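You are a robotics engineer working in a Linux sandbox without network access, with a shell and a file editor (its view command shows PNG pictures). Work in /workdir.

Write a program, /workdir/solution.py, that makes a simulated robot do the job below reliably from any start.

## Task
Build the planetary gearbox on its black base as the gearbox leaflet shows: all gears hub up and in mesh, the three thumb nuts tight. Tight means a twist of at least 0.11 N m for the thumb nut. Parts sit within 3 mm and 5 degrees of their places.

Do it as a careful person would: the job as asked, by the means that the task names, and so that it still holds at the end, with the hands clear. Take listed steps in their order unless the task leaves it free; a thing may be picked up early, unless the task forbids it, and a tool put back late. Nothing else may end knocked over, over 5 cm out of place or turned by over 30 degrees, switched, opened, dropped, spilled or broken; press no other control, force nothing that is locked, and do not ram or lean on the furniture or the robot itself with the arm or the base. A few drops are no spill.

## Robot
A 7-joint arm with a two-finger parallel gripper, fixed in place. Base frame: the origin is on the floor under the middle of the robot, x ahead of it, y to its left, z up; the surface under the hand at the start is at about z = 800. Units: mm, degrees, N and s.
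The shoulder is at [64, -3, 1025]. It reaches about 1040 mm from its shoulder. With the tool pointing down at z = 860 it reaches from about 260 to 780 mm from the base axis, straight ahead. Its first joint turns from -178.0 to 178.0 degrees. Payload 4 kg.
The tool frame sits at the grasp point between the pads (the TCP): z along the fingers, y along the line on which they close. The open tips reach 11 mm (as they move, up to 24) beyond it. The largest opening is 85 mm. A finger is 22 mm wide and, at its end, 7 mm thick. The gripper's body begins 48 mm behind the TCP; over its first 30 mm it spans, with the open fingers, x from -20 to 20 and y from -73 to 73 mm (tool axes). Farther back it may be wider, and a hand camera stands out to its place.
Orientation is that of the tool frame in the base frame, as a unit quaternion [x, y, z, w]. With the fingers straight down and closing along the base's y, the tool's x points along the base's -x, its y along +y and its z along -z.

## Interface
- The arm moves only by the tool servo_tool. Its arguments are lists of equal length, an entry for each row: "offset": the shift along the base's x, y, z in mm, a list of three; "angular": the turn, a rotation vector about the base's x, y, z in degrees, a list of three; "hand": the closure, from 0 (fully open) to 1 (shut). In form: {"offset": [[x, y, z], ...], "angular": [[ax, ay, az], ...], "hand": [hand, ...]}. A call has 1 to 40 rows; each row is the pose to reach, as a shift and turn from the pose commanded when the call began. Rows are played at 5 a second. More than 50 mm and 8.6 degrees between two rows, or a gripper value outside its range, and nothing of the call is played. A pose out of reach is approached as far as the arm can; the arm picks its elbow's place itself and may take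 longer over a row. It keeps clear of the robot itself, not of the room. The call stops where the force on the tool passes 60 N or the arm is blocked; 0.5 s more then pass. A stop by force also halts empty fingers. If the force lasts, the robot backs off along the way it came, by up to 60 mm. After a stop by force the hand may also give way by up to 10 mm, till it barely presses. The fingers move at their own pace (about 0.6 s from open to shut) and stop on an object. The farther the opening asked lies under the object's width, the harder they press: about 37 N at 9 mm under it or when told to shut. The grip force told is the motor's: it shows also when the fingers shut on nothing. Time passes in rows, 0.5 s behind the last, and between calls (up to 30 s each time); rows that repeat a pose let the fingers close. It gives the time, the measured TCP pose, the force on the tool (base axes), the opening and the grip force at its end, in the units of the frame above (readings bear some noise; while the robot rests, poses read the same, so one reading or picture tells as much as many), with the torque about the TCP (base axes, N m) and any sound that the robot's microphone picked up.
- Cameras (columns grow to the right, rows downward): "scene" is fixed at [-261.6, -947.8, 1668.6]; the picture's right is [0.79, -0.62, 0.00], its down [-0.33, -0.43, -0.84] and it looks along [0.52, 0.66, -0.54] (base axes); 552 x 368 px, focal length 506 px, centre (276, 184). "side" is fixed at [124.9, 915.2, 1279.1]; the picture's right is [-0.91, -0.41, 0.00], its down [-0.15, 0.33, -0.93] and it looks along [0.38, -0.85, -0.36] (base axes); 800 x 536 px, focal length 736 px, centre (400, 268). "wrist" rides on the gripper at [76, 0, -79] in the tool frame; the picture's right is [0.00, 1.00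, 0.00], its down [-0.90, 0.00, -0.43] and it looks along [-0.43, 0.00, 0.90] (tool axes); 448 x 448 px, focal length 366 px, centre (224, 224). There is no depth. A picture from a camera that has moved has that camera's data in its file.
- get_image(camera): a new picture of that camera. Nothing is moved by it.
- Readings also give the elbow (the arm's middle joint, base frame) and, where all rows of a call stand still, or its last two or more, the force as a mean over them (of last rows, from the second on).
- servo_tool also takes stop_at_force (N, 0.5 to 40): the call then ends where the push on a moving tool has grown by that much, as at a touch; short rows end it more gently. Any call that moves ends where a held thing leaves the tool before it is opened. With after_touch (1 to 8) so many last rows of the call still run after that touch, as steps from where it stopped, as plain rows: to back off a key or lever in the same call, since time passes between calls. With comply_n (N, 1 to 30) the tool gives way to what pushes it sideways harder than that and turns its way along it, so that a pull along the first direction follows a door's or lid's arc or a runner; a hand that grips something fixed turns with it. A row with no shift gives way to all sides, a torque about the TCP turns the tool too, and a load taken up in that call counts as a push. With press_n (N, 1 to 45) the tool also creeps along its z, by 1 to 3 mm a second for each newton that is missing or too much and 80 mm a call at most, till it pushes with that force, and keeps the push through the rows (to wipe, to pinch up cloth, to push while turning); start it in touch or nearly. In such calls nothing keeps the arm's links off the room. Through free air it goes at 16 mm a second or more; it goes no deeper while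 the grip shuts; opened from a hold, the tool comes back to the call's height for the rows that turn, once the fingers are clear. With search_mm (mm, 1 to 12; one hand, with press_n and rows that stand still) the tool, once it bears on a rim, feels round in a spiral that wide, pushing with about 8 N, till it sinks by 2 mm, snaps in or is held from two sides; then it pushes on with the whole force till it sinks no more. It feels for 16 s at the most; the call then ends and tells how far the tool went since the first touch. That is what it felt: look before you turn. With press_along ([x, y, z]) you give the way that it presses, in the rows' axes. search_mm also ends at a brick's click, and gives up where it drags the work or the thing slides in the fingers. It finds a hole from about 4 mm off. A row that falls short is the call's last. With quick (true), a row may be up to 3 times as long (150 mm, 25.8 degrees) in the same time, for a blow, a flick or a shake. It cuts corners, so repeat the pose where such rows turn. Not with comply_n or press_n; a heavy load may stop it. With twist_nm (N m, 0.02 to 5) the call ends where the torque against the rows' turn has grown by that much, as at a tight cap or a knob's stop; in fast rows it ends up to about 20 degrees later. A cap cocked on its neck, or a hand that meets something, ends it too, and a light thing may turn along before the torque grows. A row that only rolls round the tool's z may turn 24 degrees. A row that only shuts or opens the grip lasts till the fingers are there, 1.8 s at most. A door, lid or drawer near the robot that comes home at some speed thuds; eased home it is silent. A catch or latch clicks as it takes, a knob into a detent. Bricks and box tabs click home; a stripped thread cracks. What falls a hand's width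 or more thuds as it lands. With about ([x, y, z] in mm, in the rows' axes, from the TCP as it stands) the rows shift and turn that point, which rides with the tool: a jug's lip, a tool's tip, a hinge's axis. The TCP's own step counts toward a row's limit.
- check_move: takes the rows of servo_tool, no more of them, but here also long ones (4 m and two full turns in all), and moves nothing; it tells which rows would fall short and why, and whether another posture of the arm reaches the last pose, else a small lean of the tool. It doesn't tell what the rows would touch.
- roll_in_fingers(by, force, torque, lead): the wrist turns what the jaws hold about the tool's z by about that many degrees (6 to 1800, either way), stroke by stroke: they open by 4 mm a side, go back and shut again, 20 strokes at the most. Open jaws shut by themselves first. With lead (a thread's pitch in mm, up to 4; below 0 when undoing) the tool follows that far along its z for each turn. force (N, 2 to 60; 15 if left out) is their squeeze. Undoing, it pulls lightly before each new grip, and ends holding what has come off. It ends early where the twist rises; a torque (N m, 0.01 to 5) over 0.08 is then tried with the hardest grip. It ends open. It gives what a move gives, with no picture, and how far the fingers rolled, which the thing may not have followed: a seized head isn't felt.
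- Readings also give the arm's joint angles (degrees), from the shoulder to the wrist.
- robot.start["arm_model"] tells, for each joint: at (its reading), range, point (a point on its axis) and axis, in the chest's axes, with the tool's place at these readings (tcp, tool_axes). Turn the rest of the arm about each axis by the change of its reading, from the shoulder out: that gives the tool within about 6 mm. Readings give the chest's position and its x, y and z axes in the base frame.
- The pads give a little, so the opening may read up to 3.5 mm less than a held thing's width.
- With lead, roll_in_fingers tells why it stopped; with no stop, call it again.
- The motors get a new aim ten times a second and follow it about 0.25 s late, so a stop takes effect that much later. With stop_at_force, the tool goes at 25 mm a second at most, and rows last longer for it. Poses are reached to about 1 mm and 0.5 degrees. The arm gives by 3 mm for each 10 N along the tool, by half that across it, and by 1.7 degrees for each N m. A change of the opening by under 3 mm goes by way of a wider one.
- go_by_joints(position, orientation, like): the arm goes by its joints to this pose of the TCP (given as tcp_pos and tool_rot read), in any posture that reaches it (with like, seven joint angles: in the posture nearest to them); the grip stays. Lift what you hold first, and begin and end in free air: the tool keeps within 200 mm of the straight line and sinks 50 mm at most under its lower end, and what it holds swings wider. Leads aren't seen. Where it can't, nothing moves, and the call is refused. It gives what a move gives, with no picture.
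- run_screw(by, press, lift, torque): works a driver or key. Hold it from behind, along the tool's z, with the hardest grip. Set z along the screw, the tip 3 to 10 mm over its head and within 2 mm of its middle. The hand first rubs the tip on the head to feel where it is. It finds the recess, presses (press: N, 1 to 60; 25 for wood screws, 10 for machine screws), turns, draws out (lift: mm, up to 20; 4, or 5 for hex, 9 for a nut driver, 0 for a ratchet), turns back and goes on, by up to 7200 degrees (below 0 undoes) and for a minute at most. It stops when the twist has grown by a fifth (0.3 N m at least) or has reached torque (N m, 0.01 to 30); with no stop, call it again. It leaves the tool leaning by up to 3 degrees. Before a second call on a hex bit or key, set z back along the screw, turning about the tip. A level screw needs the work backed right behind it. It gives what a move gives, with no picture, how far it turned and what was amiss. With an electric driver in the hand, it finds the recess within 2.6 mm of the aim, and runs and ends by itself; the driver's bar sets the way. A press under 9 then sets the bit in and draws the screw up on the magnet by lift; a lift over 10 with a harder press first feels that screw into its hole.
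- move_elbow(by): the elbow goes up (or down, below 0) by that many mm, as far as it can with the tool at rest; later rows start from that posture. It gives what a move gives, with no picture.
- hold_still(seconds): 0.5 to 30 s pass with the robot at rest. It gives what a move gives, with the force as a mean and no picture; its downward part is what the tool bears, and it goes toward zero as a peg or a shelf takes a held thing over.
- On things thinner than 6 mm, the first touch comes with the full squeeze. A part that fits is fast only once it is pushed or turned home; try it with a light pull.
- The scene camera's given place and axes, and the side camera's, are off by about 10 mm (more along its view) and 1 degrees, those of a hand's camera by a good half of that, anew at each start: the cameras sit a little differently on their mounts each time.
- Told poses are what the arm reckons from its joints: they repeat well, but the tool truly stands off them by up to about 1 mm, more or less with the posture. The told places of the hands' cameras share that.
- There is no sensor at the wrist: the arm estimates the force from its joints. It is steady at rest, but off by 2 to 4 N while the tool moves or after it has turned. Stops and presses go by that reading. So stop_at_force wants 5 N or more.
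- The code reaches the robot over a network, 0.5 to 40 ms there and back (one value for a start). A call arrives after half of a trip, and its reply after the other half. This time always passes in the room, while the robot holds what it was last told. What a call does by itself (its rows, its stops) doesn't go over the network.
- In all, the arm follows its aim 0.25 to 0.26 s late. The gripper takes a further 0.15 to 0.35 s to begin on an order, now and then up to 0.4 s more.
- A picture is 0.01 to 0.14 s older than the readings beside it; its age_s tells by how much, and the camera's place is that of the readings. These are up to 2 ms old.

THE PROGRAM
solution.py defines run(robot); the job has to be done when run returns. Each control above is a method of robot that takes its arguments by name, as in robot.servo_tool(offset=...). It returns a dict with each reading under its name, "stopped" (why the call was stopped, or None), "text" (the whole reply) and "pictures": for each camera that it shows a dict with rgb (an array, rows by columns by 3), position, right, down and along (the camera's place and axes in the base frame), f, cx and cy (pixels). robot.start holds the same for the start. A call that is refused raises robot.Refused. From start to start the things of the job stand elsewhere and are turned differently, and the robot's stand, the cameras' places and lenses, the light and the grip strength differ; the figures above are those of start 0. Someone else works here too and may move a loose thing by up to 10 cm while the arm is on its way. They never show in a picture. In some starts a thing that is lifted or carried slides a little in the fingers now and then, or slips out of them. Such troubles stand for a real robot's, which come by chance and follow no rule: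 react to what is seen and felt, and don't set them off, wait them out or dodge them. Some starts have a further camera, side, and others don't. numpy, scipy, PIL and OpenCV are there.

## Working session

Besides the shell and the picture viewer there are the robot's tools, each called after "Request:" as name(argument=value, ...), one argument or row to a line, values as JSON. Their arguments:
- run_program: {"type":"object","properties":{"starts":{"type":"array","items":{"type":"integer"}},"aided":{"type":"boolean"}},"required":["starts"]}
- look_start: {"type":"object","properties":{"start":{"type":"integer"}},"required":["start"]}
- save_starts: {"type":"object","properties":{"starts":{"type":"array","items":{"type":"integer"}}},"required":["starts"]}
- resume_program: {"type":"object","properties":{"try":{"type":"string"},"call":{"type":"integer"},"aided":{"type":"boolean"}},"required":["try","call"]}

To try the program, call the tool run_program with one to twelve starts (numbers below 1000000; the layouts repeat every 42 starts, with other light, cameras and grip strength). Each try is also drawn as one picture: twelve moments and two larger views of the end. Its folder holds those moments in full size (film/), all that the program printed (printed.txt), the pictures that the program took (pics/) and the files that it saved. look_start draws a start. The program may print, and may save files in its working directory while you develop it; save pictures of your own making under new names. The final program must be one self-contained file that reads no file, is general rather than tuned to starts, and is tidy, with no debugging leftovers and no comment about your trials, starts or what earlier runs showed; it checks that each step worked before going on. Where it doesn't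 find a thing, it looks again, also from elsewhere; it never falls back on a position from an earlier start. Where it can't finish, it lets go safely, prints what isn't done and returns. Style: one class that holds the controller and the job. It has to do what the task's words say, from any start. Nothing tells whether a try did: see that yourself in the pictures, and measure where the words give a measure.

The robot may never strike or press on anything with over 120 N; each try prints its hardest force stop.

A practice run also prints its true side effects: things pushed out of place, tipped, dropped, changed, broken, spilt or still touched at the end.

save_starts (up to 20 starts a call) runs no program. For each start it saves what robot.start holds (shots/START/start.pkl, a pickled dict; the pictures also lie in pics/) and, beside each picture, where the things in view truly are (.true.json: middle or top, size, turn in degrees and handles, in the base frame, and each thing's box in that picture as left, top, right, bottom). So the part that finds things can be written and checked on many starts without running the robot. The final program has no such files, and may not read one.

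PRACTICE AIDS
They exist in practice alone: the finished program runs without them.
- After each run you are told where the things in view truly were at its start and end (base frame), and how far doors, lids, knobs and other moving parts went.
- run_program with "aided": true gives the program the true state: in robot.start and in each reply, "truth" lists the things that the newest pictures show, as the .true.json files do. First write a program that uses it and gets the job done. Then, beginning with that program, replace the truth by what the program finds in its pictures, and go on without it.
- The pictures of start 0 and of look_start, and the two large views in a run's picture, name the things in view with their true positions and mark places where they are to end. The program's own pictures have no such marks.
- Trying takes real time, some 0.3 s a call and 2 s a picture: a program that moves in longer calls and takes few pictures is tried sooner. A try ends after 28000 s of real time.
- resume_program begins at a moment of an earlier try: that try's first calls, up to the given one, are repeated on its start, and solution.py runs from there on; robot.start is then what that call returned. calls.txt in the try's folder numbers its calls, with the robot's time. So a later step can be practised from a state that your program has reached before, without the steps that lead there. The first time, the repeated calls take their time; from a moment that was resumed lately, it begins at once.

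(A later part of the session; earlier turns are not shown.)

Request:
run_program(
  starts=[46,48,49,52,53,55,59,62,68],
  aided=true,
)

```text
start 46: the program ran to its end; ended at 213 s after 119 calls; force stops 0; side effects: none; picture: runs/013_start46/film.png
truly, at the start (base frame, mm): planet pin middle [771.0, -20.0, 815.0], turned -50.0 degrees; planet gear middle [700.0, 122.0, 810.0], turned 142.0 degrees; planet pin middle [754.0, -72.0, 815.0], turned 160.0 degrees; planet gear middle [460.0, -52.0, 810.0], turned 170.0 degrees; planet pin middle [649.0, 328.0, 815.0], turned -39.0 degrees; planet gear middle [627.0, 111.0, 815.0], turned -15.0 degrees; sun gear middle [511.0, 14.0, 810.0], turned 16.0 degrees; ring gear middle [593.0, -177.0, 842.0], turned -81.0 degrees; bearing bridge middle [559.0, -371.0, 817.0], turned 14.0 degrees; thumb nut middle [780.0, -285.0, 807.0], turned -125.0 degrees; thumb nut middle [765.0, -140.0, 807.0], turned -7.0 degrees; thumb nut middle [710.0, -116.0, 807.0], turned -22.0 degrees; ring board middle [552.0, -235.0, 804.0], turned -90.0 degrees
truly, at the end (base frame, mm): planet pin middle [625.0, 26.0, 871.0], turned -6.0 degrees; planet gear middle [700.0, 122.0, 810.0], turned 142.0 degrees; planet pin middle [754.0, -72.0, 815.0], turned 160.0 degrees; planet gear middle [460.0, -52.0, 810.0], turned 170.0 degrees; planet pin middle [649.0, 328.0, 815.0], turned -39.0 degrees; planet gear middle [627.0, 111.0, 815.0], turned -15.0 degrees; sun gear middle [511.0, 14.0, 810.0], turned 16.0 degrees; ring gear middle [593.0, -177.0, 842.0], turned -81.0 degrees; bearing bridge middle [559.0, -371.0, 817.0], turned 14.0 degrees; thumb nut middle [780.0, -285.0, 807.0], turned -125.0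 degrees; thumb nut middle [765.0, -140.0, 807.0], turned -7.0 degrees; thumb nut middle [710.0, -116.0, 807.0], turned -22.0 degrees; gearbox base middle [620.0, 5.0, 860.0], turned -90.0 degrees; gear board middle [561.0, 224.0, 809.0], turned -88.0 degrees; ring board middle [552.0, -235.0, 804.0], turned -90.0 degrees; gearbox leaflet middle [873.0, 234.0, 933.0], turned -96.0 degrees
truly, parts that move: vise handle turns from 0 (shut) to 360 (open) degrees: 0 at the start, 0 to 0 on the way, 0 at the end
lf.look() if pose is not None and self.travel(pose) else None
                                               ~~~~~~~~~~~^^^^^^
  File "solution.py", line 910, in travel
    return ((ends[0] is self.aim or self.glide(ends[0])) and self.swing_to(ends[1])
                                                             ~~~~~~~~~~~~~^^^^^^^^^
  File "solution.py", line 829, in swing_to
    stages = np.linspace(first, last, int(np.abs(last - first)[:6].max() / 45) + 2)[1:]
                                                 ~~~~~^~~~~~~
TypeError: unsupported operand type(s) for -: 'NoneType' and 'float'

fitted 1 real 308 cpu 47 MB 262

start 48: the program ran to its end; ended at 1563 s after 613 calls; force stops 0; side effects: none; picture: runs/013_start48/film.png
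truly, at the start (base frame, mm): planet pin middle [636.0, 165.0, 823.0], turned 44.0 degrees; planet gear middle [600.0, 121.0, 818.0], turned -139.0 degrees; planet pin middle [611.0, 208.0, 823.0], turned -107.0 degrees; planet gear middle [703.0, 260.0, 814.0], turned -175.0 degrees; planet pin middle [567.0, -7.0, 815.0], turned 65.0 degrees; planet gear middle [754.0, 113.0, 810.0], turned -16.0 degrees; sun gear middle [542.0, 93.0, 810.0], turned 178.0 degrees; ring gear middle [738.0, -353.0, 839.0], turned -89.0 degrees; bearing bridge middle [551.0, -390.0, 815.0], turned -166.0 degrees; thumb nut middle [796.0, -74.0, 807.0], turned -80.0 degrees; thumb nut middle [616.0, -121.0, 815.0], turned 113.0 degrees; thumb nut middle [496.0, -178.0, 807.0], turned -65.0 degrees
truly, at the end (base frame, mm): planet pin middle [639.0, 5.0, 871.0], turned 18.0 degrees; planet gear middle [675.0, -16.0, 876.0], turned 173.0 degrees; planet pin middle [675.0, 25.0, 871.0], turned -80.0 degrees; planet gear middle [675.0, 25.0, 876.0], turned -96.0 degrees; planet pin middle [675.0, -16.0, 871.0], turned -123.0 degrees; planet gear middle [639.0, 4.0, 876.0], turned -6.0 degrees; sun gear middle [663.0, 5.0, 876.0], turned 143.0 degrees; ring gear middle [663.0, 5.0, 900.0], turned -77.0 degrees; bearing bridge middle [677.0, 4.0, 916.0], turned -90.0 degrees; thumb nut middle [636.0, -43.0, 920.0], turned -19.0 degrees; thumb nut middle [718.0, 5.0, 920.0], turned 171.0 degrees; thumb nut middle [635.0, 52.0, 920.0], turned 32.0 degrees; gearbox base middle [670.0, 5.0, 860.0], turned -90.0 degrees
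The gearbox is built and its three thumb nuts are tight.
fitted 12 real 2671 cpu 123 MB 289

start 49: the program ran to its end; ended at 1411 s after 503 calls; force stops 0; side effects: none; picture: runs/013_start49/film.png
truly, at the start (base frame, mm): planet pin middle [651.0, 272.0, 815.0], turned 47.0 degrees; planet gear middle [419.0, 143.0, 810.0], turned -43.0 degrees; planet pin middle [475.0, 129.0, 815.0], turned -141.0 degrees; planet gear middle [646.0, 330.0, 810.0], turned -8.0 degrees; planet pin middle [488.0, 332.0, 823.0], turned 35.0 degrees; planet gear middle [408.0, 254.0, 810.0], turned 173.0 degrees; sun gear middle [607.0, 271.0, 810.0], turned -59.0 degrees; ring gear middle [424.0, 47.0, 834.0], turned -114.0 degrees; bearing bridge middle [578.0, -340.0, 817.0], turned 161.0 degrees; thumb nut middle [513.0, -60.0, 811.0], turned -161.0 degrees; thumb nut middle [657.0, 185.0, 807.0], turned -145.0 degrees; thumb nut middle [689.0, -10.0, 807.0], turned 166.0 degrees; gearbox base middle [570.0, 55.0, 860.0], turned -90.0 degrees; gear board middle [515.0, 312.0, 809.0], turned -94.0 degrees
truly, at the end (base frame, mm): planet pin middle [576.0, 34.0, 871.0], turned -72.0 degrees; planet gear middle [576.0, 75.0, 876.0], turned 166.0 degrees; planet pin middle [540.0, 55.0, 871.0], turned -160.0 degrees; planet gear middle [576.0, 34.0, 876.0], turned -135.0 degrees; planet pin middle [575.0, 76.0, 871.0], turned 49.0 degrees; planet gear middle [540.0, 55.0, 876.0], turned -104.0 degrees; sun gear middle [564.0, 55.0, 876.0], turned -61.0 degrees; ring gear middle [564.0, 55.0, 900.0], turned -120.0 degrees; bearing bridge middle [557.0, 43.0, 916.0], turned 150.0 degrees; thumb nut middle [536.0, 7.0, 920.0], turned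 -43.0 degrees; thumb nut middle [618.0, 55.0, 920.0], turned -139.0 degrees; thumb nut middle [536.0, 102.0, 920.0], turned -104.0 degrees; gearbox base middle [570.0, 55.0, 860.0], turned -90.0 degrees; ring board middle [540.0, -210.0, 804.0], turned -71.0 degrees
truly, parts that move: vise release button slides from 0 (shut) to 6 (open) mm: -0 at the start, -0 to -0 on the way, -0 at the end
The gearbox is built and its three thumb nuts are tight.
fitted 12 real 2492 cpu 83 MB 287

start 52: the program ran to its end; ended at 1650 s after 666 calls; force stops 0; side effects: none; picture: runs/013_start52/film.png
truly, at the start (base frame, mm): planet pin middle [378.0, 22.0, 815.0], turned 101.0 degrees; planet gear middle [409.0, 306.0, 810.0], turned -127.0 degrees; planet pin middle [370.0, -172.0, 815.0], turned -102.0 degrees; planet gear middle [361.0, 156.0, 810.0], turned 44.0 degrees; planet pin middle [608.0, -127.0, 815.0], turned -4.0 degrees; planet gear middle [603.0, 305.0, 810.0], turned -73.0 degrees; sun gear middle [591.0, 64.0, 810.0], turned -165.0 degrees; ring gear middle [440.0, -384.0, 842.0], turned -145.0 degrees; bearing bridge middle [465.0, -526.0, 813.0], turned -97.0 degrees; thumb nut middle [596.0, -267.0, 807.0], turned -99.0 degrees; thumb nut middle [663.0, -241.0, 807.0], turned 174.0 degrees; thumb nut middle [568.0, -242.0, 811.0], turned -86.0 degrees; gearbox base middle [520.0, -95.0, 860.0], turned -90.0 degrees
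truly, at the end (base frame, mm): planet pin middle [524.0, -116.0, 871.0], turned 35.0 degrees; planet gear middle [524.0, -116.0, 876.0], turned 123.0 degrees; planet pin middle [525.0, -74.0, 871.0], turned -40.0 degrees; planet gear middle [524.0, -74.0, 876.0], turned 65.0 degrees; planet pin middle [488.0, -95.0, 871.0], turned 9.0 degrees; planet gear middle [488.0, -95.0, 876.0], turned -117.0 degrees; ring gear middle [513.0, -95.0, 900.0], turned -114.0 degrees; bearing bridge middle [527.0, -95.0, 916.0], turned -90.0 degrees; thumb nut middle [568.0, -95.0, 920.0], turned 45.0 degrees; thumb nut middle [485.0, -48.0, 920.0], turned -101.0 degrees; thumb nut middle [485.0, -143.0, 920.0], turned -105.0 degrees; gearbox base middle [520.0, -95.0, 860.0], turned -90.0 degrees; gear board middle [490.0, 125.0, 809.0], turned -90.0 degrees; gearbox leaflet middle [742.0, 126.0, 933.0], turned -93.0 degrees
truly, parts that move: vise release button slides from 0 (shut) to 6 (open) mm: -0 at the start, -0 to -0 on the way, -0 at the end; vise handle turns from 0 (shut) to 360 (open) degrees: 0 at the start, 0 to 0 on the way, 0 at the end
The gearbox is built and its three thumb nuts are tight.
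fitted 12 real 2800 cpu 83 MB 284

start 53: the program ran to its end; ended at 1479 s after 533 calls; force stops 0; side effects: none; picture: runs/013_start53/film.png
truly, at the start (base frame, mm): planet pin middle [516.0, 339.0, 815.0], turned -120.0 degrees; planet gear middle [288.0, 379.0, 818.0], turned -74.0 degrees; planet pin middle [382.0, 213.0, 815.0], turned 80.0 degrees; planet gear middle [344.0, 459.0, 810.0], turned -90.0 degrees; planet pin middle [426.0, 393.0, 815.0], turned 13.0 degrees; planet gear middle [317.0, 223.0, 810.0], turned 93.0 degrees; sun gear middle [275.0, 493.0, 815.0], turned -176.0 degrees; ring gear middle [421.0, 116.0, 834.0], turned 11.0 degrees; bearing bridge middle [733.0, -61.0, 817.0], turned 53.0 degrees; thumb nut middle [717.0, 128.0, 811.0], turned 130.0 degrees; thumb nut middle [600.0, -104.0, 807.0], turned -70.0 degrees; thumb nut middle [565.0, 306.0, 807.0], turned 132.0 degrees; gear board middle [329.0, 364.0, 809.0], turned -45.0 degrees; gearbox base middle [505.0, 230.0, 860.0], turned -45.0 degrees
truly, at the end (base frame, mm): planet pin middle [483.0, 208.0, 871.0], turned -125.0 degrees; planet gear middle [494.0, 248.0, 876.0], turned -32.0 degrees; planet pin middle [494.0, 248.0, 871.0], turned 13.0 degrees; planet gear middle [483.0, 208.0, 876.0], turned -122.0 degrees; planet pin middle [524.0, 219.0, 871.0], turned -29.0 degrees; planet gear middle [524.0, 219.0, 876.0], turned 29.0 degrees; sun gear middle [500.0, 225.0, 876.0], turned 77.0 degrees; ring gear middle [501.0, 226.0, 900.0], turned 15.0 degrees; bearing bridge middle [487.0, 229.0, 916.0], turned 75.0 degrees; thumb nut middle [515.0, 172.0, 920.0], turned 22.0 degrees; thumb nut middle [539.0, 264.0, 920.0],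 turned 48.0 degrees; thumb nut middle [447.0, 239.0, 920.0], turned -154.0 degrees; gearbox base middle [505.0, 230.0, 860.0], turned -45.0 degrees; ring board middle [680.0, 10.0, 804.0], turned -47.0 degrees
The gearbox is built and its three thumb nuts are tight.
fitted 12 real 2586 cpu 69 MB 264

start 55: the program ran to its end; ended at 1356 s after 482 calls; force stops 0; side effects: none; picture: runs/013_start55/film.png
truly, at the start (base frame, mm): planet pin middle [542.0, 241.0, 823.0], turned -156.0 degrees; planet gear middle [604.0, 212.0, 815.0], turned 23.0 degrees; planet pin middle [490.0, 269.0, 823.0], turned -14.0 degrees; planet gear middle [628.0, 282.0, 810.0], turned 19.0 degrees; planet pin middle [551.0, 327.0, 823.0], turned 173.0 degrees; planet gear middle [431.0, -171.0, 815.0], turned 95.0 degrees; sun gear middle [446.0, 135.0, 810.0], turned -24.0 degrees; ring gear middle [405.0, -16.0, 834.0], turned 119.0 degrees; bearing bridge middle [468.0, -347.0, 817.0], turned -33.0 degrees; thumb nut middle [644.0, -169.0, 811.0], turned 97.0 degrees; thumb nut middle [423.0, 195.0, 807.0], turned 43.0 degrees; thumb nut middle [533.0, -213.0, 815.0], turned 159.0 degrees; gearbox base middle [570.0, 5.0, 860.0], turned -90.0 degrees; ring board middle [542.0, -266.0, 804.0], turned -85.0 degrees; gear board middle [540.0, 225.0, 809.0], turned -90.0 degrees
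truly, at the end (base frame, mm): planet pin middle [575.0, -16.0, 871.0], turned 141.0 degrees; planet gear middle [575.0, 26.0, 876.0], turned -111.0 degrees; planet pin middle [575.0, 26.0, 871.0], turned -12.0 degrees; planet gear middle [575.0, -15.0, 876.0], turned 39.0 degrees; planet pin middle [539.0, 5.0, 871.0], turned 146.0 degrees; planet gear middle [539.0, 5.0, 876.0], turned 97.0 degrees; sun gear middle [563.0, 5.0, 876.0], turned -23.0 degrees; ring gear middle [563.0, 6.0, 900.0], turned 128.0 degrees; bearing bridge middle [556.0, 18.0, 916.0], turned 30.0 degrees; thumb nut middle [536.0, -43.0, 920.0], turned 53.0 degrees; thumb nut middle [535.0, 53.0, 920.0], turned 91.0 degrees; thumb nut middle [618.0, 5.0, 920.0], turned -104.0 degrees; gearbox base middle [570.0, 5.0, 860.0], turned -90.0 degrees; gear board middle [540.0, 225.0, 809.0], turned -90.0 degrees; ring board middle [543.0, -266.0, 804.0], turned -85.0 degrees
truly, parts that move: vise release button slides from 0 (shut) to 6 (open) mm: -0 at the start, -0 to -0 on the way, -0 at the end
The gearbox is built and its three thumb nuts are tight.
fitted 12 real 2677 cpu 62 MB 262

start 59: the program ran to its end; ended at 1432 s after 542 calls; force stops 0; side effects: none; picture: runs/013_start59/film.png
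truly, at the start (base frame, mm): planet pin middle [456.0, 72.0, 815.0], turned -42.0 degrees; planet gear middle [680.0, 5.0, 810.0], turned 121.0 degrees; planet pin middle [633.0, 291.0, 815.0], turned -42.0 degrees; planet gear middle [477.0, 224.0, 815.0], turned 49.0 degrees; planet pin middle [434.0, 229.0, 815.0], turned 178.0 degrees; planet gear middle [427.0, 169.0, 810.0], turned -132.0 degrees; sun gear middle [674.0, 361.0, 810.0], turned -21.0 degrees; ring gear middle [502.0, -176.0, 842.0], turned 44.0 degrees; bearing bridge middle [470.0, -341.0, 815.0], turned -139.0 degrees; thumb nut middle [408.0, 21.0, 807.0], turned 140.0 degrees; thumb nut middle [610.0, -282.0, 815.0], turned 107.0 degrees; thumb nut middle [603.0, -64.0, 815.0], turned -135.0 degrees; gearbox base middle [570.0, 55.0, 860.0], turned -90.0 degrees; gear board middle [540.0, 275.0, 809.0], turned -90.0 degrees; gearbox leaflet middle [822.0, 285.0, 933.0], turned -87.0 degrees
truly, at the end (base frame, mm): planet pin middle [575.0, 34.0, 871.0], turned -133.0 degrees; planet gear middle [539.0, 55.0, 876.0], turned 135.0 degrees; planet gear middle [575.0, 75.0, 876.0], turned -103.0 degrees; planet pin middle [575.0, 75.0, 871.0], turned -165.0 degrees; planet gear middle [575.0, 34.0, 876.0], turned 134.0 degrees; sun gear middle [564.0, 55.0, 876.0], turned -91.0 degrees; ring gear middle [564.0, 54.0, 900.0], turned 70.0 degrees; bearing bridge middle [577.0, 54.0, 916.0], turned -91.0 degrees; thumb nut middle [536.0, 102.0, 920.0], turned -103.0 degrees; thumb nut middle [618.0, 55.0, 920.0], turned -143.0 degrees; thumb nut middle [536.0, 7.0, 920.0], turned -18.0 degrees; gearbox base middle [570.0, 55.0, 860.0], turned -90.0 degrees; ring board middle [536.0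, -190.0, 804.0], turned -92.0 degrees
truly, parts that move: vise handle turns from 0 (shut) to 360 (open) degrees: 0 at the start, 0 to 0 on the way, 0 at the end; vise release button slides from 0 (shut) to 6 (open) mm: -0 at the start, -0 to -0 on the way, -0 at the end
The gearbox is built and its three thumb nuts are tight.
fitted 12 real 2574 cpu 95 MB 287

start 62: the program ran to its end; ended at 292 s after 178 calls; force stops 0; side effects: none; picture: runs/013_start62/film.png
truly, at the start (base frame, mm): planet pin middle [594.0, 351.0, 815.0], turned -3.0 degrees; planet gear middle [728.0, 30.0, 810.0], turned 109.0 degrees; planet pin middle [606.0, 191.0, 823.0], turned -50.0 degrees; planet gear middle [464.0, -3.0, 810.0], turned -164.0 degrees; planet pin middle [498.0, 126.0, 815.0], turned -20.0 degrees; planet gear middle [517.0, -25.0, 810.0], turned 134.0 degrees; sun gear middle [726.0, 213.0, 810.0], turned -130.0 degrees; ring gear middle [522.0, -180.0, 842.0], turned 178.0 degrees; bearing bridge middle [686.0, -359.0, 817.0], turned -123.0 degrees; thumb nut middle [687.0, -107.0, 811.0], turned -86.0 degrees; thumb nut middle [704.0, -225.0, 807.0], turned 127.0 degrees; thumb nut middle [571.0, -420.0, 807.0], turned -31.0 degrees; gearbox base middle [620.0, 5.0, 860.0], turned -90.0 degrees; gear board middle [612.0, 212.0, 809.0], turned -88.0 degrees; ring board middle [580.0, -235.0, 804.0], turned -90.0 degrees
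truly, at the end (base frame, mm): planet pin middle [625.0, -16.0, 871.0], turned -85.0 degrees; planet gear middle [728.0, 30.0, 810.0], turned 109.0 degrees; planet pin middle [589.0, 5.0, 871.0], turned -67.0 degrees; planet gear middle [464.0, -3.0, 810.0], turned -164.0 degrees; planet pin middle [625.0, 25.0, 871.0], turned 21.0 degrees; planet gear middle [517.0, -25.0, 810.0], turned 134.0 degrees; sun gear middle [613.0, 5.0, 876.0], turned 163.0 degrees; ring gear middle [522.0, -180.0, 842.0], turned 178.0 degrees; bearing bridge middle [686.0, -359.0, 817.0], turned -123.0 degrees; thumb nut middle [687.0, -107.0, 811.0], turned -86.0 degrees; thumb nut middle [704.0, -225.0, 807.0], turned 127.0 degrees; thumb nut middle [571.0, -420.0, 807.0], turned -31.0 degrees; gearbox base middle [620.0, 5.0, 860.0], turned -90.0 degrees; gear board middle [612.0, 212.0, 809.0], turned -88.0 degrees; ring board middle [580.0, -235.0, 804.0], turned -90.0 degrees; gearbox leaflet middle [878.0, 218.0, 933.0], turned -95.0 degrees
truly, parts that move: vise release button slides from 0 (shut) to 6 (open) mm: -0 at the start, -0 to -0 on the way, -0 at the end
lf.look() if pose is not None and self.travel(pose) else None
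                                               ~~~~~~~~~~~^^^^^^
  File "solution.py", line 910, in travel
    return ((ends[0] is self.aim or self.glide(ends[0])) and self.swing_to(ends[1])
                                                             ~~~~~~~~~~~~~^^^^^^^^^
  File "solution.py", line 829, in swing_to
    stages = np.linspace(first, last, int(np.abs(last - first)[:6].max() / 45) + 2)[1:]
                                                 ~~~~~^~~~~~~
TypeError: unsupported operand type(s) for -: 'NoneType' and 'float'

fitted 4 real 377 cpu 44 MB 263

start 68: the program ran to its end; ended at 1502 s after 569 calls; force stops 0; side effects: none; picture: runs/013_start68/film.png
truly, at the start (base frame, mm): planet pin middle [463.0, -61.0, 815.0], turned 73.0 degrees; planet gear middle [647.0, 204.0, 810.0], turned 116.0 degrees; planet pin middle [404.0, 177.0, 815.0], turned 129.0 degrees; planet gear middle [414.0, 72.0, 810.0], turned -7.0 degrees; planet pin middle [635.0, 112.0, 815.0], turned -10.0 degrees; planet gear middle [607.0, -267.0, 818.0], turned -34.0 degrees; sun gear middle [409.0, 13.0, 810.0], turned 149.0 degrees; ring gear middle [439.0, -281.0, 842.0], turned -1.0 degrees; bearing bridge middle [501.0, -483.0, 817.0], turned -168.0 degrees; thumb nut middle [634.0, -456.0, 807.0], turned 71.0 degrees; thumb nut middle [445.0, -97.0, 807.0], turned -2.0 degrees; thumb nut middle [406.0, -171.0, 807.0], turned -116.0 degrees; ring board middle [509.0, -348.0, 804.0], turned -93.0 degrees; gearbox base middle [570.0, -95.0, 860.0], turned -90.0 degrees
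truly, at the end (base frame, mm): planet pin middle [575.0, -116.0, 871.0], turned 173.0 degrees; planet gear middle [575.0, -115.0, 876.0], turned 3.0 degrees; planet pin middle [575.0, -74.0, 871.0], turned 142.0 degrees; planet gear middle [540.0, -95.0, 876.0], turned -30.0 degrees; planet pin middle [539.0, -95.0, 871.0], turned -63.0 degrees; planet gear middle [576.0, -74.0, 876.0], turned 63.0 degrees; sun gear middle [563.0, -95.0, 876.0], turned -167.0 degrees; ring gear middle [563.0, -94.0, 900.0], turned 25.0 degrees; bearing bridge middle [556.0, -107.0, 916.0], turned 150.0 degrees; thumb nut middle [536.0, -143.0, 920.0], turned -171.0 degrees; thumb nut middle [618.0, -95.0, 920.0], turned -160.0 degrees; thumb nut middle [536.0, -47.0, 920.0], turned -26.0 degrees; gearbox base middle [570.0, -95.0, 860.0], turned -90.0 degrees; gear board middle [556.0, 149.0, 809.0], turned -89.0 degrees
truly, parts that move: vise release button slides from 0 (shut) to 6 (open) mm: -0 at the start, -0 to -0 on the way, -0 at the end; vise handle turns from 0 (shut) to 360 (open) degrees: 0 at the start, 0 to 0 on the way, 0 at the end
The gearbox is built and its three thumb nuts are tight.
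fitted 12 real 2738 cpu 100 MB 288
```

```bash
cd /workdir/dev; ls; wc -l p*_*.py; cat mk.sh; cat p5_arm.py
```

```text
cal0.py
common.py
data.py
ed.py
fit0.pkl
geo0.py
lib0.py
lint.py
main.py
mk.sh
p1_geom.py
p2_pics.py
p3_model.py
p4_bench.py
p5_arm.py
p6_parts.py
p7_handle.py
p8_job.py
seg.sh
t1.py
t10.py
t11.py
t12.py
t13.py
t14.py
t15.py
t2.py
t3.py
t4.py
t5.py
t6.py
t7.py
t8.py
t9.py
t_collect.py
t_dev.py
t_exp.py
t_quick.py
x0.npy
  179 p1_geom.py
   90 p2_pics.py
  211 p3_model.py
  234 p4_bench.py
  301 p5_arm.py
  125 p6_parts.py
  186 p7_handle.py
  154 p8_job.py
 1480 total
#!/bin/bash
# mk.sh dev -> solution.py with logging tail; mk.sh final -> the clean program
cd /workdir/dev
if [ "$1" = final ]; then cat p[0-9]_*.py > ../solution.py; else cat p[0-9]_*.py t_dev.py $2 > ../solution.py; fi
python3 -m py_compile ../solution.py

class GearboxBuilder:
    """The arm's controller and the job."""

    def __init__(self, robot):
        self.robot = robot
        self.reading = robot.start
        self.arm = robot.start["arm_model"]
        self.chest = shift(robot.start["chest position"])
        self.chest[:3, :3] = np.array(robot.start["chest axes"]).T
        self.shoulder = apply(self.chest, self.arm["point"][0][:2] + self.arm["point"][1][2:])
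        self.closure = 0.0
        self.aim = self.tool
        self.mount = inverse(self.tool) @ self.told_camera(robot.start["pictures"]["wrist"])
        self.mount_error = np.eye(4)
        self.base = None
        self.bench = BENCH_GUESS
        self.ground = None
        self.bench_top = None
        self.floors = None
        self.maps = {}
        self.mistaken = []
        self.loose = []
        self.fitted = []
        self.held = None
        self.lost_one = False
        self.setbacks = 0
        self.chance = np.random.default_rng(0)

    # ------------------------------------------------------------ the arm

    @property
    def tool(self):
        pose = shift(self.reading["tcp_pos"])
        pose[:3, :3] = Rotation.from_quat(self.reading["tool_rot"]).as_matrix()
        return pose

    @property
    def opening(self):
        return self.reading["gripper_width"]

    def azimuth(self, point):
        return bearing(point - self.shoulder)

    def roll_of(self, pose):
        """Turn of the hand from its middle position, in which the camera is on the far side."""
        return wrap(spin_of(pose) - self.azimuth(apply(pose, WRIST)))

    def attitude(self, point, roll=0.0, lean=0.0):
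        """Tool attitude over a point, with the fingers leaning away from the robot."""
        out = self.azimuth(point)
        return tool_attitude(towards(out) * np.sin(np.radians(lean)) - Z * np.cos(np.radians(lean)), out + roll)

    def forward(self, joints):
        """Tool pose at these joint angles, with a point on each joint's axis and its direction."""
        chain, points, axes = self.chest, [], []
        for angle, rest, point, axis in zip(joints, self.arm["at"], self.arm["point"], self.arm["axis"]):
            point, axis = np.array(point), np.array(axis)
            points.append(apply(chain, point))
            axes.append(chain[:3, :3] @ axis)
            chain = chain @ placed(turn(axis * (angle - rest)), point, point)
        tool = shift(self.arm["tcp"])
        tool[:3, :3] = np.array(self.arm["tool_axes"]).T
        return chain @ tool, np.array(points), np.array(axes)

    def solve(self, pose, joints):
        """Joint angles for the pose with the third joint as given, the wrist bent down and room to spare, or None."""
        joints, moving = np.array(joints, float), [0, 1, 3, 4, 5, 6]
        low, high = np.array(self.arm["range"]).T
        for _ in range(25):
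            now, points, axes = self.forward(joints)
            error = np.r_[(origin(pose) - origin(now)) / 300, np.radians(turn_vector(pose @ inverse(now)))]
            if np.linalg.norm(error) < 1e-3:
                inside = (joints > low + [5, 5, 5, 12, 5, 4, 8]) & (joints < high - [5, 5, 5, 2, 5, 4, 8])
                bend = np.cos(np.radians(joints[4])) * np.sin(np.radians(joints[5]))
                return joints if inside.all() and joints[5] > 0 and bend > 0.2 else None
            jacobian = np.c_[np.cross(axes, origin(now) - points) / 300, axes][moving].T
            step = np.degrees(np.linalg.solve(jacobian.T @ jacobian + 1e-4 * np.eye(6), jacobian.T @ error))
            joints[moving] += step * min(1.0, 25 / np.abs(step).max())
        return None

    def posture(self, pose):
        """Joint angles that reach the pose with the elbow up, or None."""
        return self.solve(pose, [self.azimuth(apply(pose, WRIST)), 35, 0, 80, 0, 65, self.roll_of(pose)])

    def command(self, control, aim=None, **arguments):
        """Calls a control and keeps track of the commanded pose; says whether it ran to its end."""
        try:
            self.reading = control(**arguments)
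        except self.robot.Refused:
            return False
        done = not self.reading["stopped"] and "out of reach" not in self.reading["text"]
        self.aim = aim if done and aim is not None else self.tool
        return done

    def play(self, poses, **options):
        """One servo call through these tool poses; says whether it ran to its end."""
        start = self.aim
        done = self.command(self.robot.servo_tool, None if "press_n" in options else poses[-1],
                            offset=[(origin(p) - origin(start)).tolist() for p in poses],
                            angular=[turn_vector(p @ inverse(start)).tolist() for p in poses],
                            hand=[self.closure] * len(poses), **options)
        if "on the row's line" in self.reading["text"]:
            self.aim = min(paced([start] + poses, 1), key=lambda pose: row_count(pose, self.tool, 50))
        return done

    def glide(self, pose, speed=100.0, **options):
        """Moves straight to a pose and comes to rest; says whether it got there."""
        rows = paced([self.aim, pose], speed) + [pose]
        return all(self.play(rows[k:k + 40], **options) for k in range(0, len(rows), 40))

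    def swing_to(self, goal):
        """Moves all joints evenly to a pose, in stages short enough for the arm to take no detour."""
        first, last = np.array(self.reading["joint angles"]), self.posture(goal)
        stages = np.linspace(first, last, int(np.abs(last - first)[:6].max() / 45) + 2)[1:]
        poses = [self.forward(joints)[0] for joints in stages[:-1]] + [goal]
        return all(self.command(self.robot.go_by_joints, pose, position=origin(pose).tolist(), like=joints.tolist(),
                                orientation=Rotation.from_matrix(pose[:3, :3]).as_quat().tolist())
                   for pose, joints in zip(poses, stages))

    def set_opening(self, opening):
        closure = float(np.clip(1 - opening / WIDE_OPEN, 0, 1))
        if closure != self.closure:
            self.closure = closure
            self.play([self.aim] * 3)

    def heights_with(self, parts):
        heights = self.ground.copy()
        for part in parts:
            points = apply(part.pose, part.shape.skin)
            np.maximum.at(heights, map_cells(self.base, points), points[:, 2] + 0.6)
        return heights

    def chart_obstacles(self, without=None):
        """Height maps of all that stands on the bench, widened by several margins."""
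        heights = self.heights_with([part for part in self.loose + self.fitted if part is not without])
        self.maps = {margin: grown(heights, margin) for margin in (1, 2, 4, 6, 12)}

    def headroom(self, points, margin):
        return float((points[:, 2] - self.maps[margin][map_cells(self.base, points)]).min())

    def clearance(self, pose, fingers, roomy=False):
        """Least height of the hand over whatever is under it or close beside it."""
        return min(self.headroom(apply(pose, fingers), 6 if roomy else 2),
                   self.headroom(apply(pose, BODY_POINTS), 12 if roomy else 6) - (10 if roomy else 4))

    def open_in_the_clear(self, opening):
        """Moves the empty fingers, after rising if they would brush something."""
        if self.maps:
            swept = np.concatenate([finger_points(o) for o in np.linspace(self.opening, opening, 6)])
            lift = 6 - self.headroom(apply(self.aim, swept), 6)
            if lift > 0:
                self.glide(self.within_reach(shift(lift * Z) @ self.aim), speed=80)
        self.set_opening(opening)

    def within_reach(self, pose):
        """The pose, shifted level just enough for the elbow to be neither straight nor folded."""
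        span = apply(pose, WRIST) - self.shoulder
        level = np.linalg.norm(span[:2])
        nearest, farthest = np.sqrt(np.maximum(np.square([252, 730]) - span[2] ** 2, 0))
        return shift(towards(bearing(span)) * (np.clip(level, nearest, farthest) - level)) @ pose

    def cheapest(self, choices):
        """Of (cost, tool pose) pairs, the cheapest pose within reach."""
        ranked = sorted(choices, key=lambda choice: choice[0] + self.whim())
        return next((pose for _, pose in ranked if self.posture(pose) is not None), None)

    def whim(self):
        """A random cost, so that what has just failed is tried in another way."""
        return self.chance.uniform(0, 5 * self.setbacks)

    def way_is_clear(self, first, last):
        """Whether the hand and its load pass over everything as the joints move evenly between two postures."""
        points = np.r_[finger_points(self.opening), BODY_POINTS]
        if self.held:
            points = np.r_[points, apply(self.held.grip, self.held.shape.skin[::5])]
        way = np.linspace(first, last, int(np.abs((last - first) * [1, 1, 1, 1, 0.5, 0.5, 0.2]).max()) + 2)
        return not self.maps or all(self.headroom(apply(self.forward(joints)[0], points), 12) > 13
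                                    for joints in self.chance.permutation(way))

    def travel(self, goal):
        """Rises as far as need be, swings over and comes down to a pose; says whether it got there."""
        ends, postures = [self.aim, goal], [np.array(self.reading["joint angles"]), self.posture(goal)]
        if postures[1] is None:
            return False
        for level in np.arange(min(self.aim[2, 3], goal[2, 3]), LOOKOUT[2] + 100, 15):
            for k, pose in enumerate((self.aim, goal)):
                for straightening in (0, 0.25, 0.5) if level > pose[2, 3] else ():
                    lean = swing(axis_of(pose), axis_of(pose) - straightening * (axis_of(pose) + Z))
                    raised = self.within_reach(placed(lean @ pose, 0 * Z, np.r_[pose[:2, 3], level]))
                    joints = self.solve(raised, postures[k])
                    if joints is not None:
                        ends[k], postures[k] = raised, joints
                        break
            if self.way_is_clear(*postures):
                return ((ends[0] is self.aim or self.glide(ends[0])) and self.swing_to(ends[1])
                        and (ends[1] is goal or self.glide(goal)))
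        return False

    # ------------------------------------------------------------ the camera

    @staticmethod
    def told_camera(picture):
        pose = shift(picture["position"])
        axes = np.array([picture["right"], picture["down"], picture["along"]]).T
        pose[:3, :3] = Rotation.from_matrix(axes).as_matrix()
        return pose

    def look(self):
        picture = self.robot.get_image(camera="wrist")["pictures"]["wrist"]
        told = self.told_camera(picture)
        view = SimpleNamespace(
            image=np.asarray(picture["rgb"], np.uint8), told=told, camera=told @ self.mount_error,
            f=picture["f"], centre=np.array([picture["cx"], picture["cy"]]) - 0.5,
            tool=self.tool, opening=self.opening)
        fingers = np.zeros(view.image.shape[:2], np.uint8)
        for block in finger_blocks(view.opening):
            corners = np.rint(project(view, apply(view.tool, block))).astype(np.int32)
            cv2.fillConvexPoly(fingers, cv2.convexHull(corners), 1)
        view.clear = cv2.dilate(fingers, np.ones((5, 5))) == 0
        view.field = edge_field(view.image)
        return view

    def look_at(self, point, distance, roll=0.0, lean=25.0):
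        """A picture with the point in its middle, or None; the hand leans further if reach needs it."""
        for extra in (0, 5, 10, 15, 20, 25, -10, -20, -30):
            pose = placed(self.attitude(point, roll, lean + extra), apply(self.mount, distance * Z), point)
            if self.posture(pose) is not None:
                return self.look() if self.travel(pose) else None
        return None

    # ------------------------------------------------------------ the base

    def find_base(self):
        height = BENCH_GUESS + PLATE_HEIGHT
        self.travel(shift(LOOKOUT) @ self.attitude(LOOKOUT))
        for reach, azimuth in itertools.product((520, 400, 640), (0, 35, -35, 65, -65)):
            point = self.shoulder * [1, 1, 0] + reach * towards(azimuth) + height * Z
            view = self.look_at(point, 430, lean=35)
            rough = view and spot_base(view, height)
            if rough is not None and self.calibrate(rough):
                return
        raise RuntimeError("the gearbox base was not found")

    def calibrate(self, rough):
        """Solves for the camera's mounting error and the base's pose from views of the bushes."""
        views, sightings = [], []

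        def poses(q):
            return rough @ shift(q[:3]) @ turn(Z * q[3]), shift(q[4:7]) @ turn(q[7:])

        def misfit(q):
            base, error = poses(q)
            bushes = bush_points(base)
            pixels = [project(view, bushes[k], view.told @ error) - pixel for view, k, pixel in sightings]
            return np.r_[np.ravel(pixels), 0.3 * q / [99, 99, 5, 99, 5, 5, 10, 1, 1, 1]]

        q, residue = np.zeros(10), np.inf
        for aside, distance, roll, lean in (
                (0, 300, 0, 25), (110, 290, 0, 25), (-110, 290, 0, 25), (0, 200, 0, 25), (0, 210, -75, 0),
                (0, 210, -150, 0), (0, 220, -140, 22), (0, 210, 0, 0), (0, 210, 75, 0), (0, 220, 140, 22),
                (0, 210, 150, 0), (0, 330, 70, 15)):
            base, self.mount_error = poses(q)
            view = self.look_at(origin(base) + aside * towards(self.azimuth(origin(base)) + 90), distance, roll, lean)
            if view is None:
                continue
            spotted = spot_base(view, base[2, 3])
            if spotted is None and not views:
                return False
            if spotted is not None:
                base = shift(origin(spotted)) @ turn(Z * (spin_of(base) + wrap(spin_of(spotted) - spin_of(base), 120)))
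            pixels = [bush_pixel(view, guess) for guess in bush_points(base)]
            sightings += [(view, k, pixel) for k, pixel in enumerate(pixels) if pixel is not None]
            views.append(view)
            solution = least_squares(misfit, q, loss="soft_l1", f_scale=0.5)
            q, residue = solution.x, np.median(np.abs(solution.fun))
        if len(sightings) < 15 or residue > 0.8:
            self.mount_error = np.eye(4)
            return False
        base, self.mount_error = poses(q)
        self.mount = self.mount @ self.mount_error
        self.base = min((base @ turn(Z * third) for third in (0, 120, 240)),
                        key=lambda pose: plate_lightness(views, pose))
        self.bench = self.base[2, 3] - PLATE_HEIGHT
        return True

    def follow_base(self):
        """The base is not bolted down: looks whether it has shifted, and notes where to."""
        self.open_in_the_clear(WIDE_OPEN)
        views = list(filter(None, [self.look_at(origin(self.base), 330, roll, 15) for roll in (0, -70, 70)]))
        plate, offsets = self.base @ shift(-PLATE_THICKNESS * Z), level_grid(105, 1.5)
        trials = [(match_scores(PLATE, pose, views, offsets, 120), pose)
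                  for pose in (plate @ turn(Z * spin) for spin in range(-30, 31, 2))]
        scores, plate = max(trials, key=lambda trial: trial[0].max())
        plate, score = refine(PLATE, shift(offsets[scores.argmax()]) @ plate, views, slack=(9, 9, 0.01, 0.01, 0.01, 9))
        moved = plate @ shift(PLATE_THICKNESS * Z) @ inverse(self.base)
        if score > LIKELY and np.abs(bush_points(moved @ self.base) - bush_points(self.base)).max() > 1.2:
            self.base = moved @ self.base
            for part in self.fitted:
                part.pose = moved @ part.pose
            self.survey()
```

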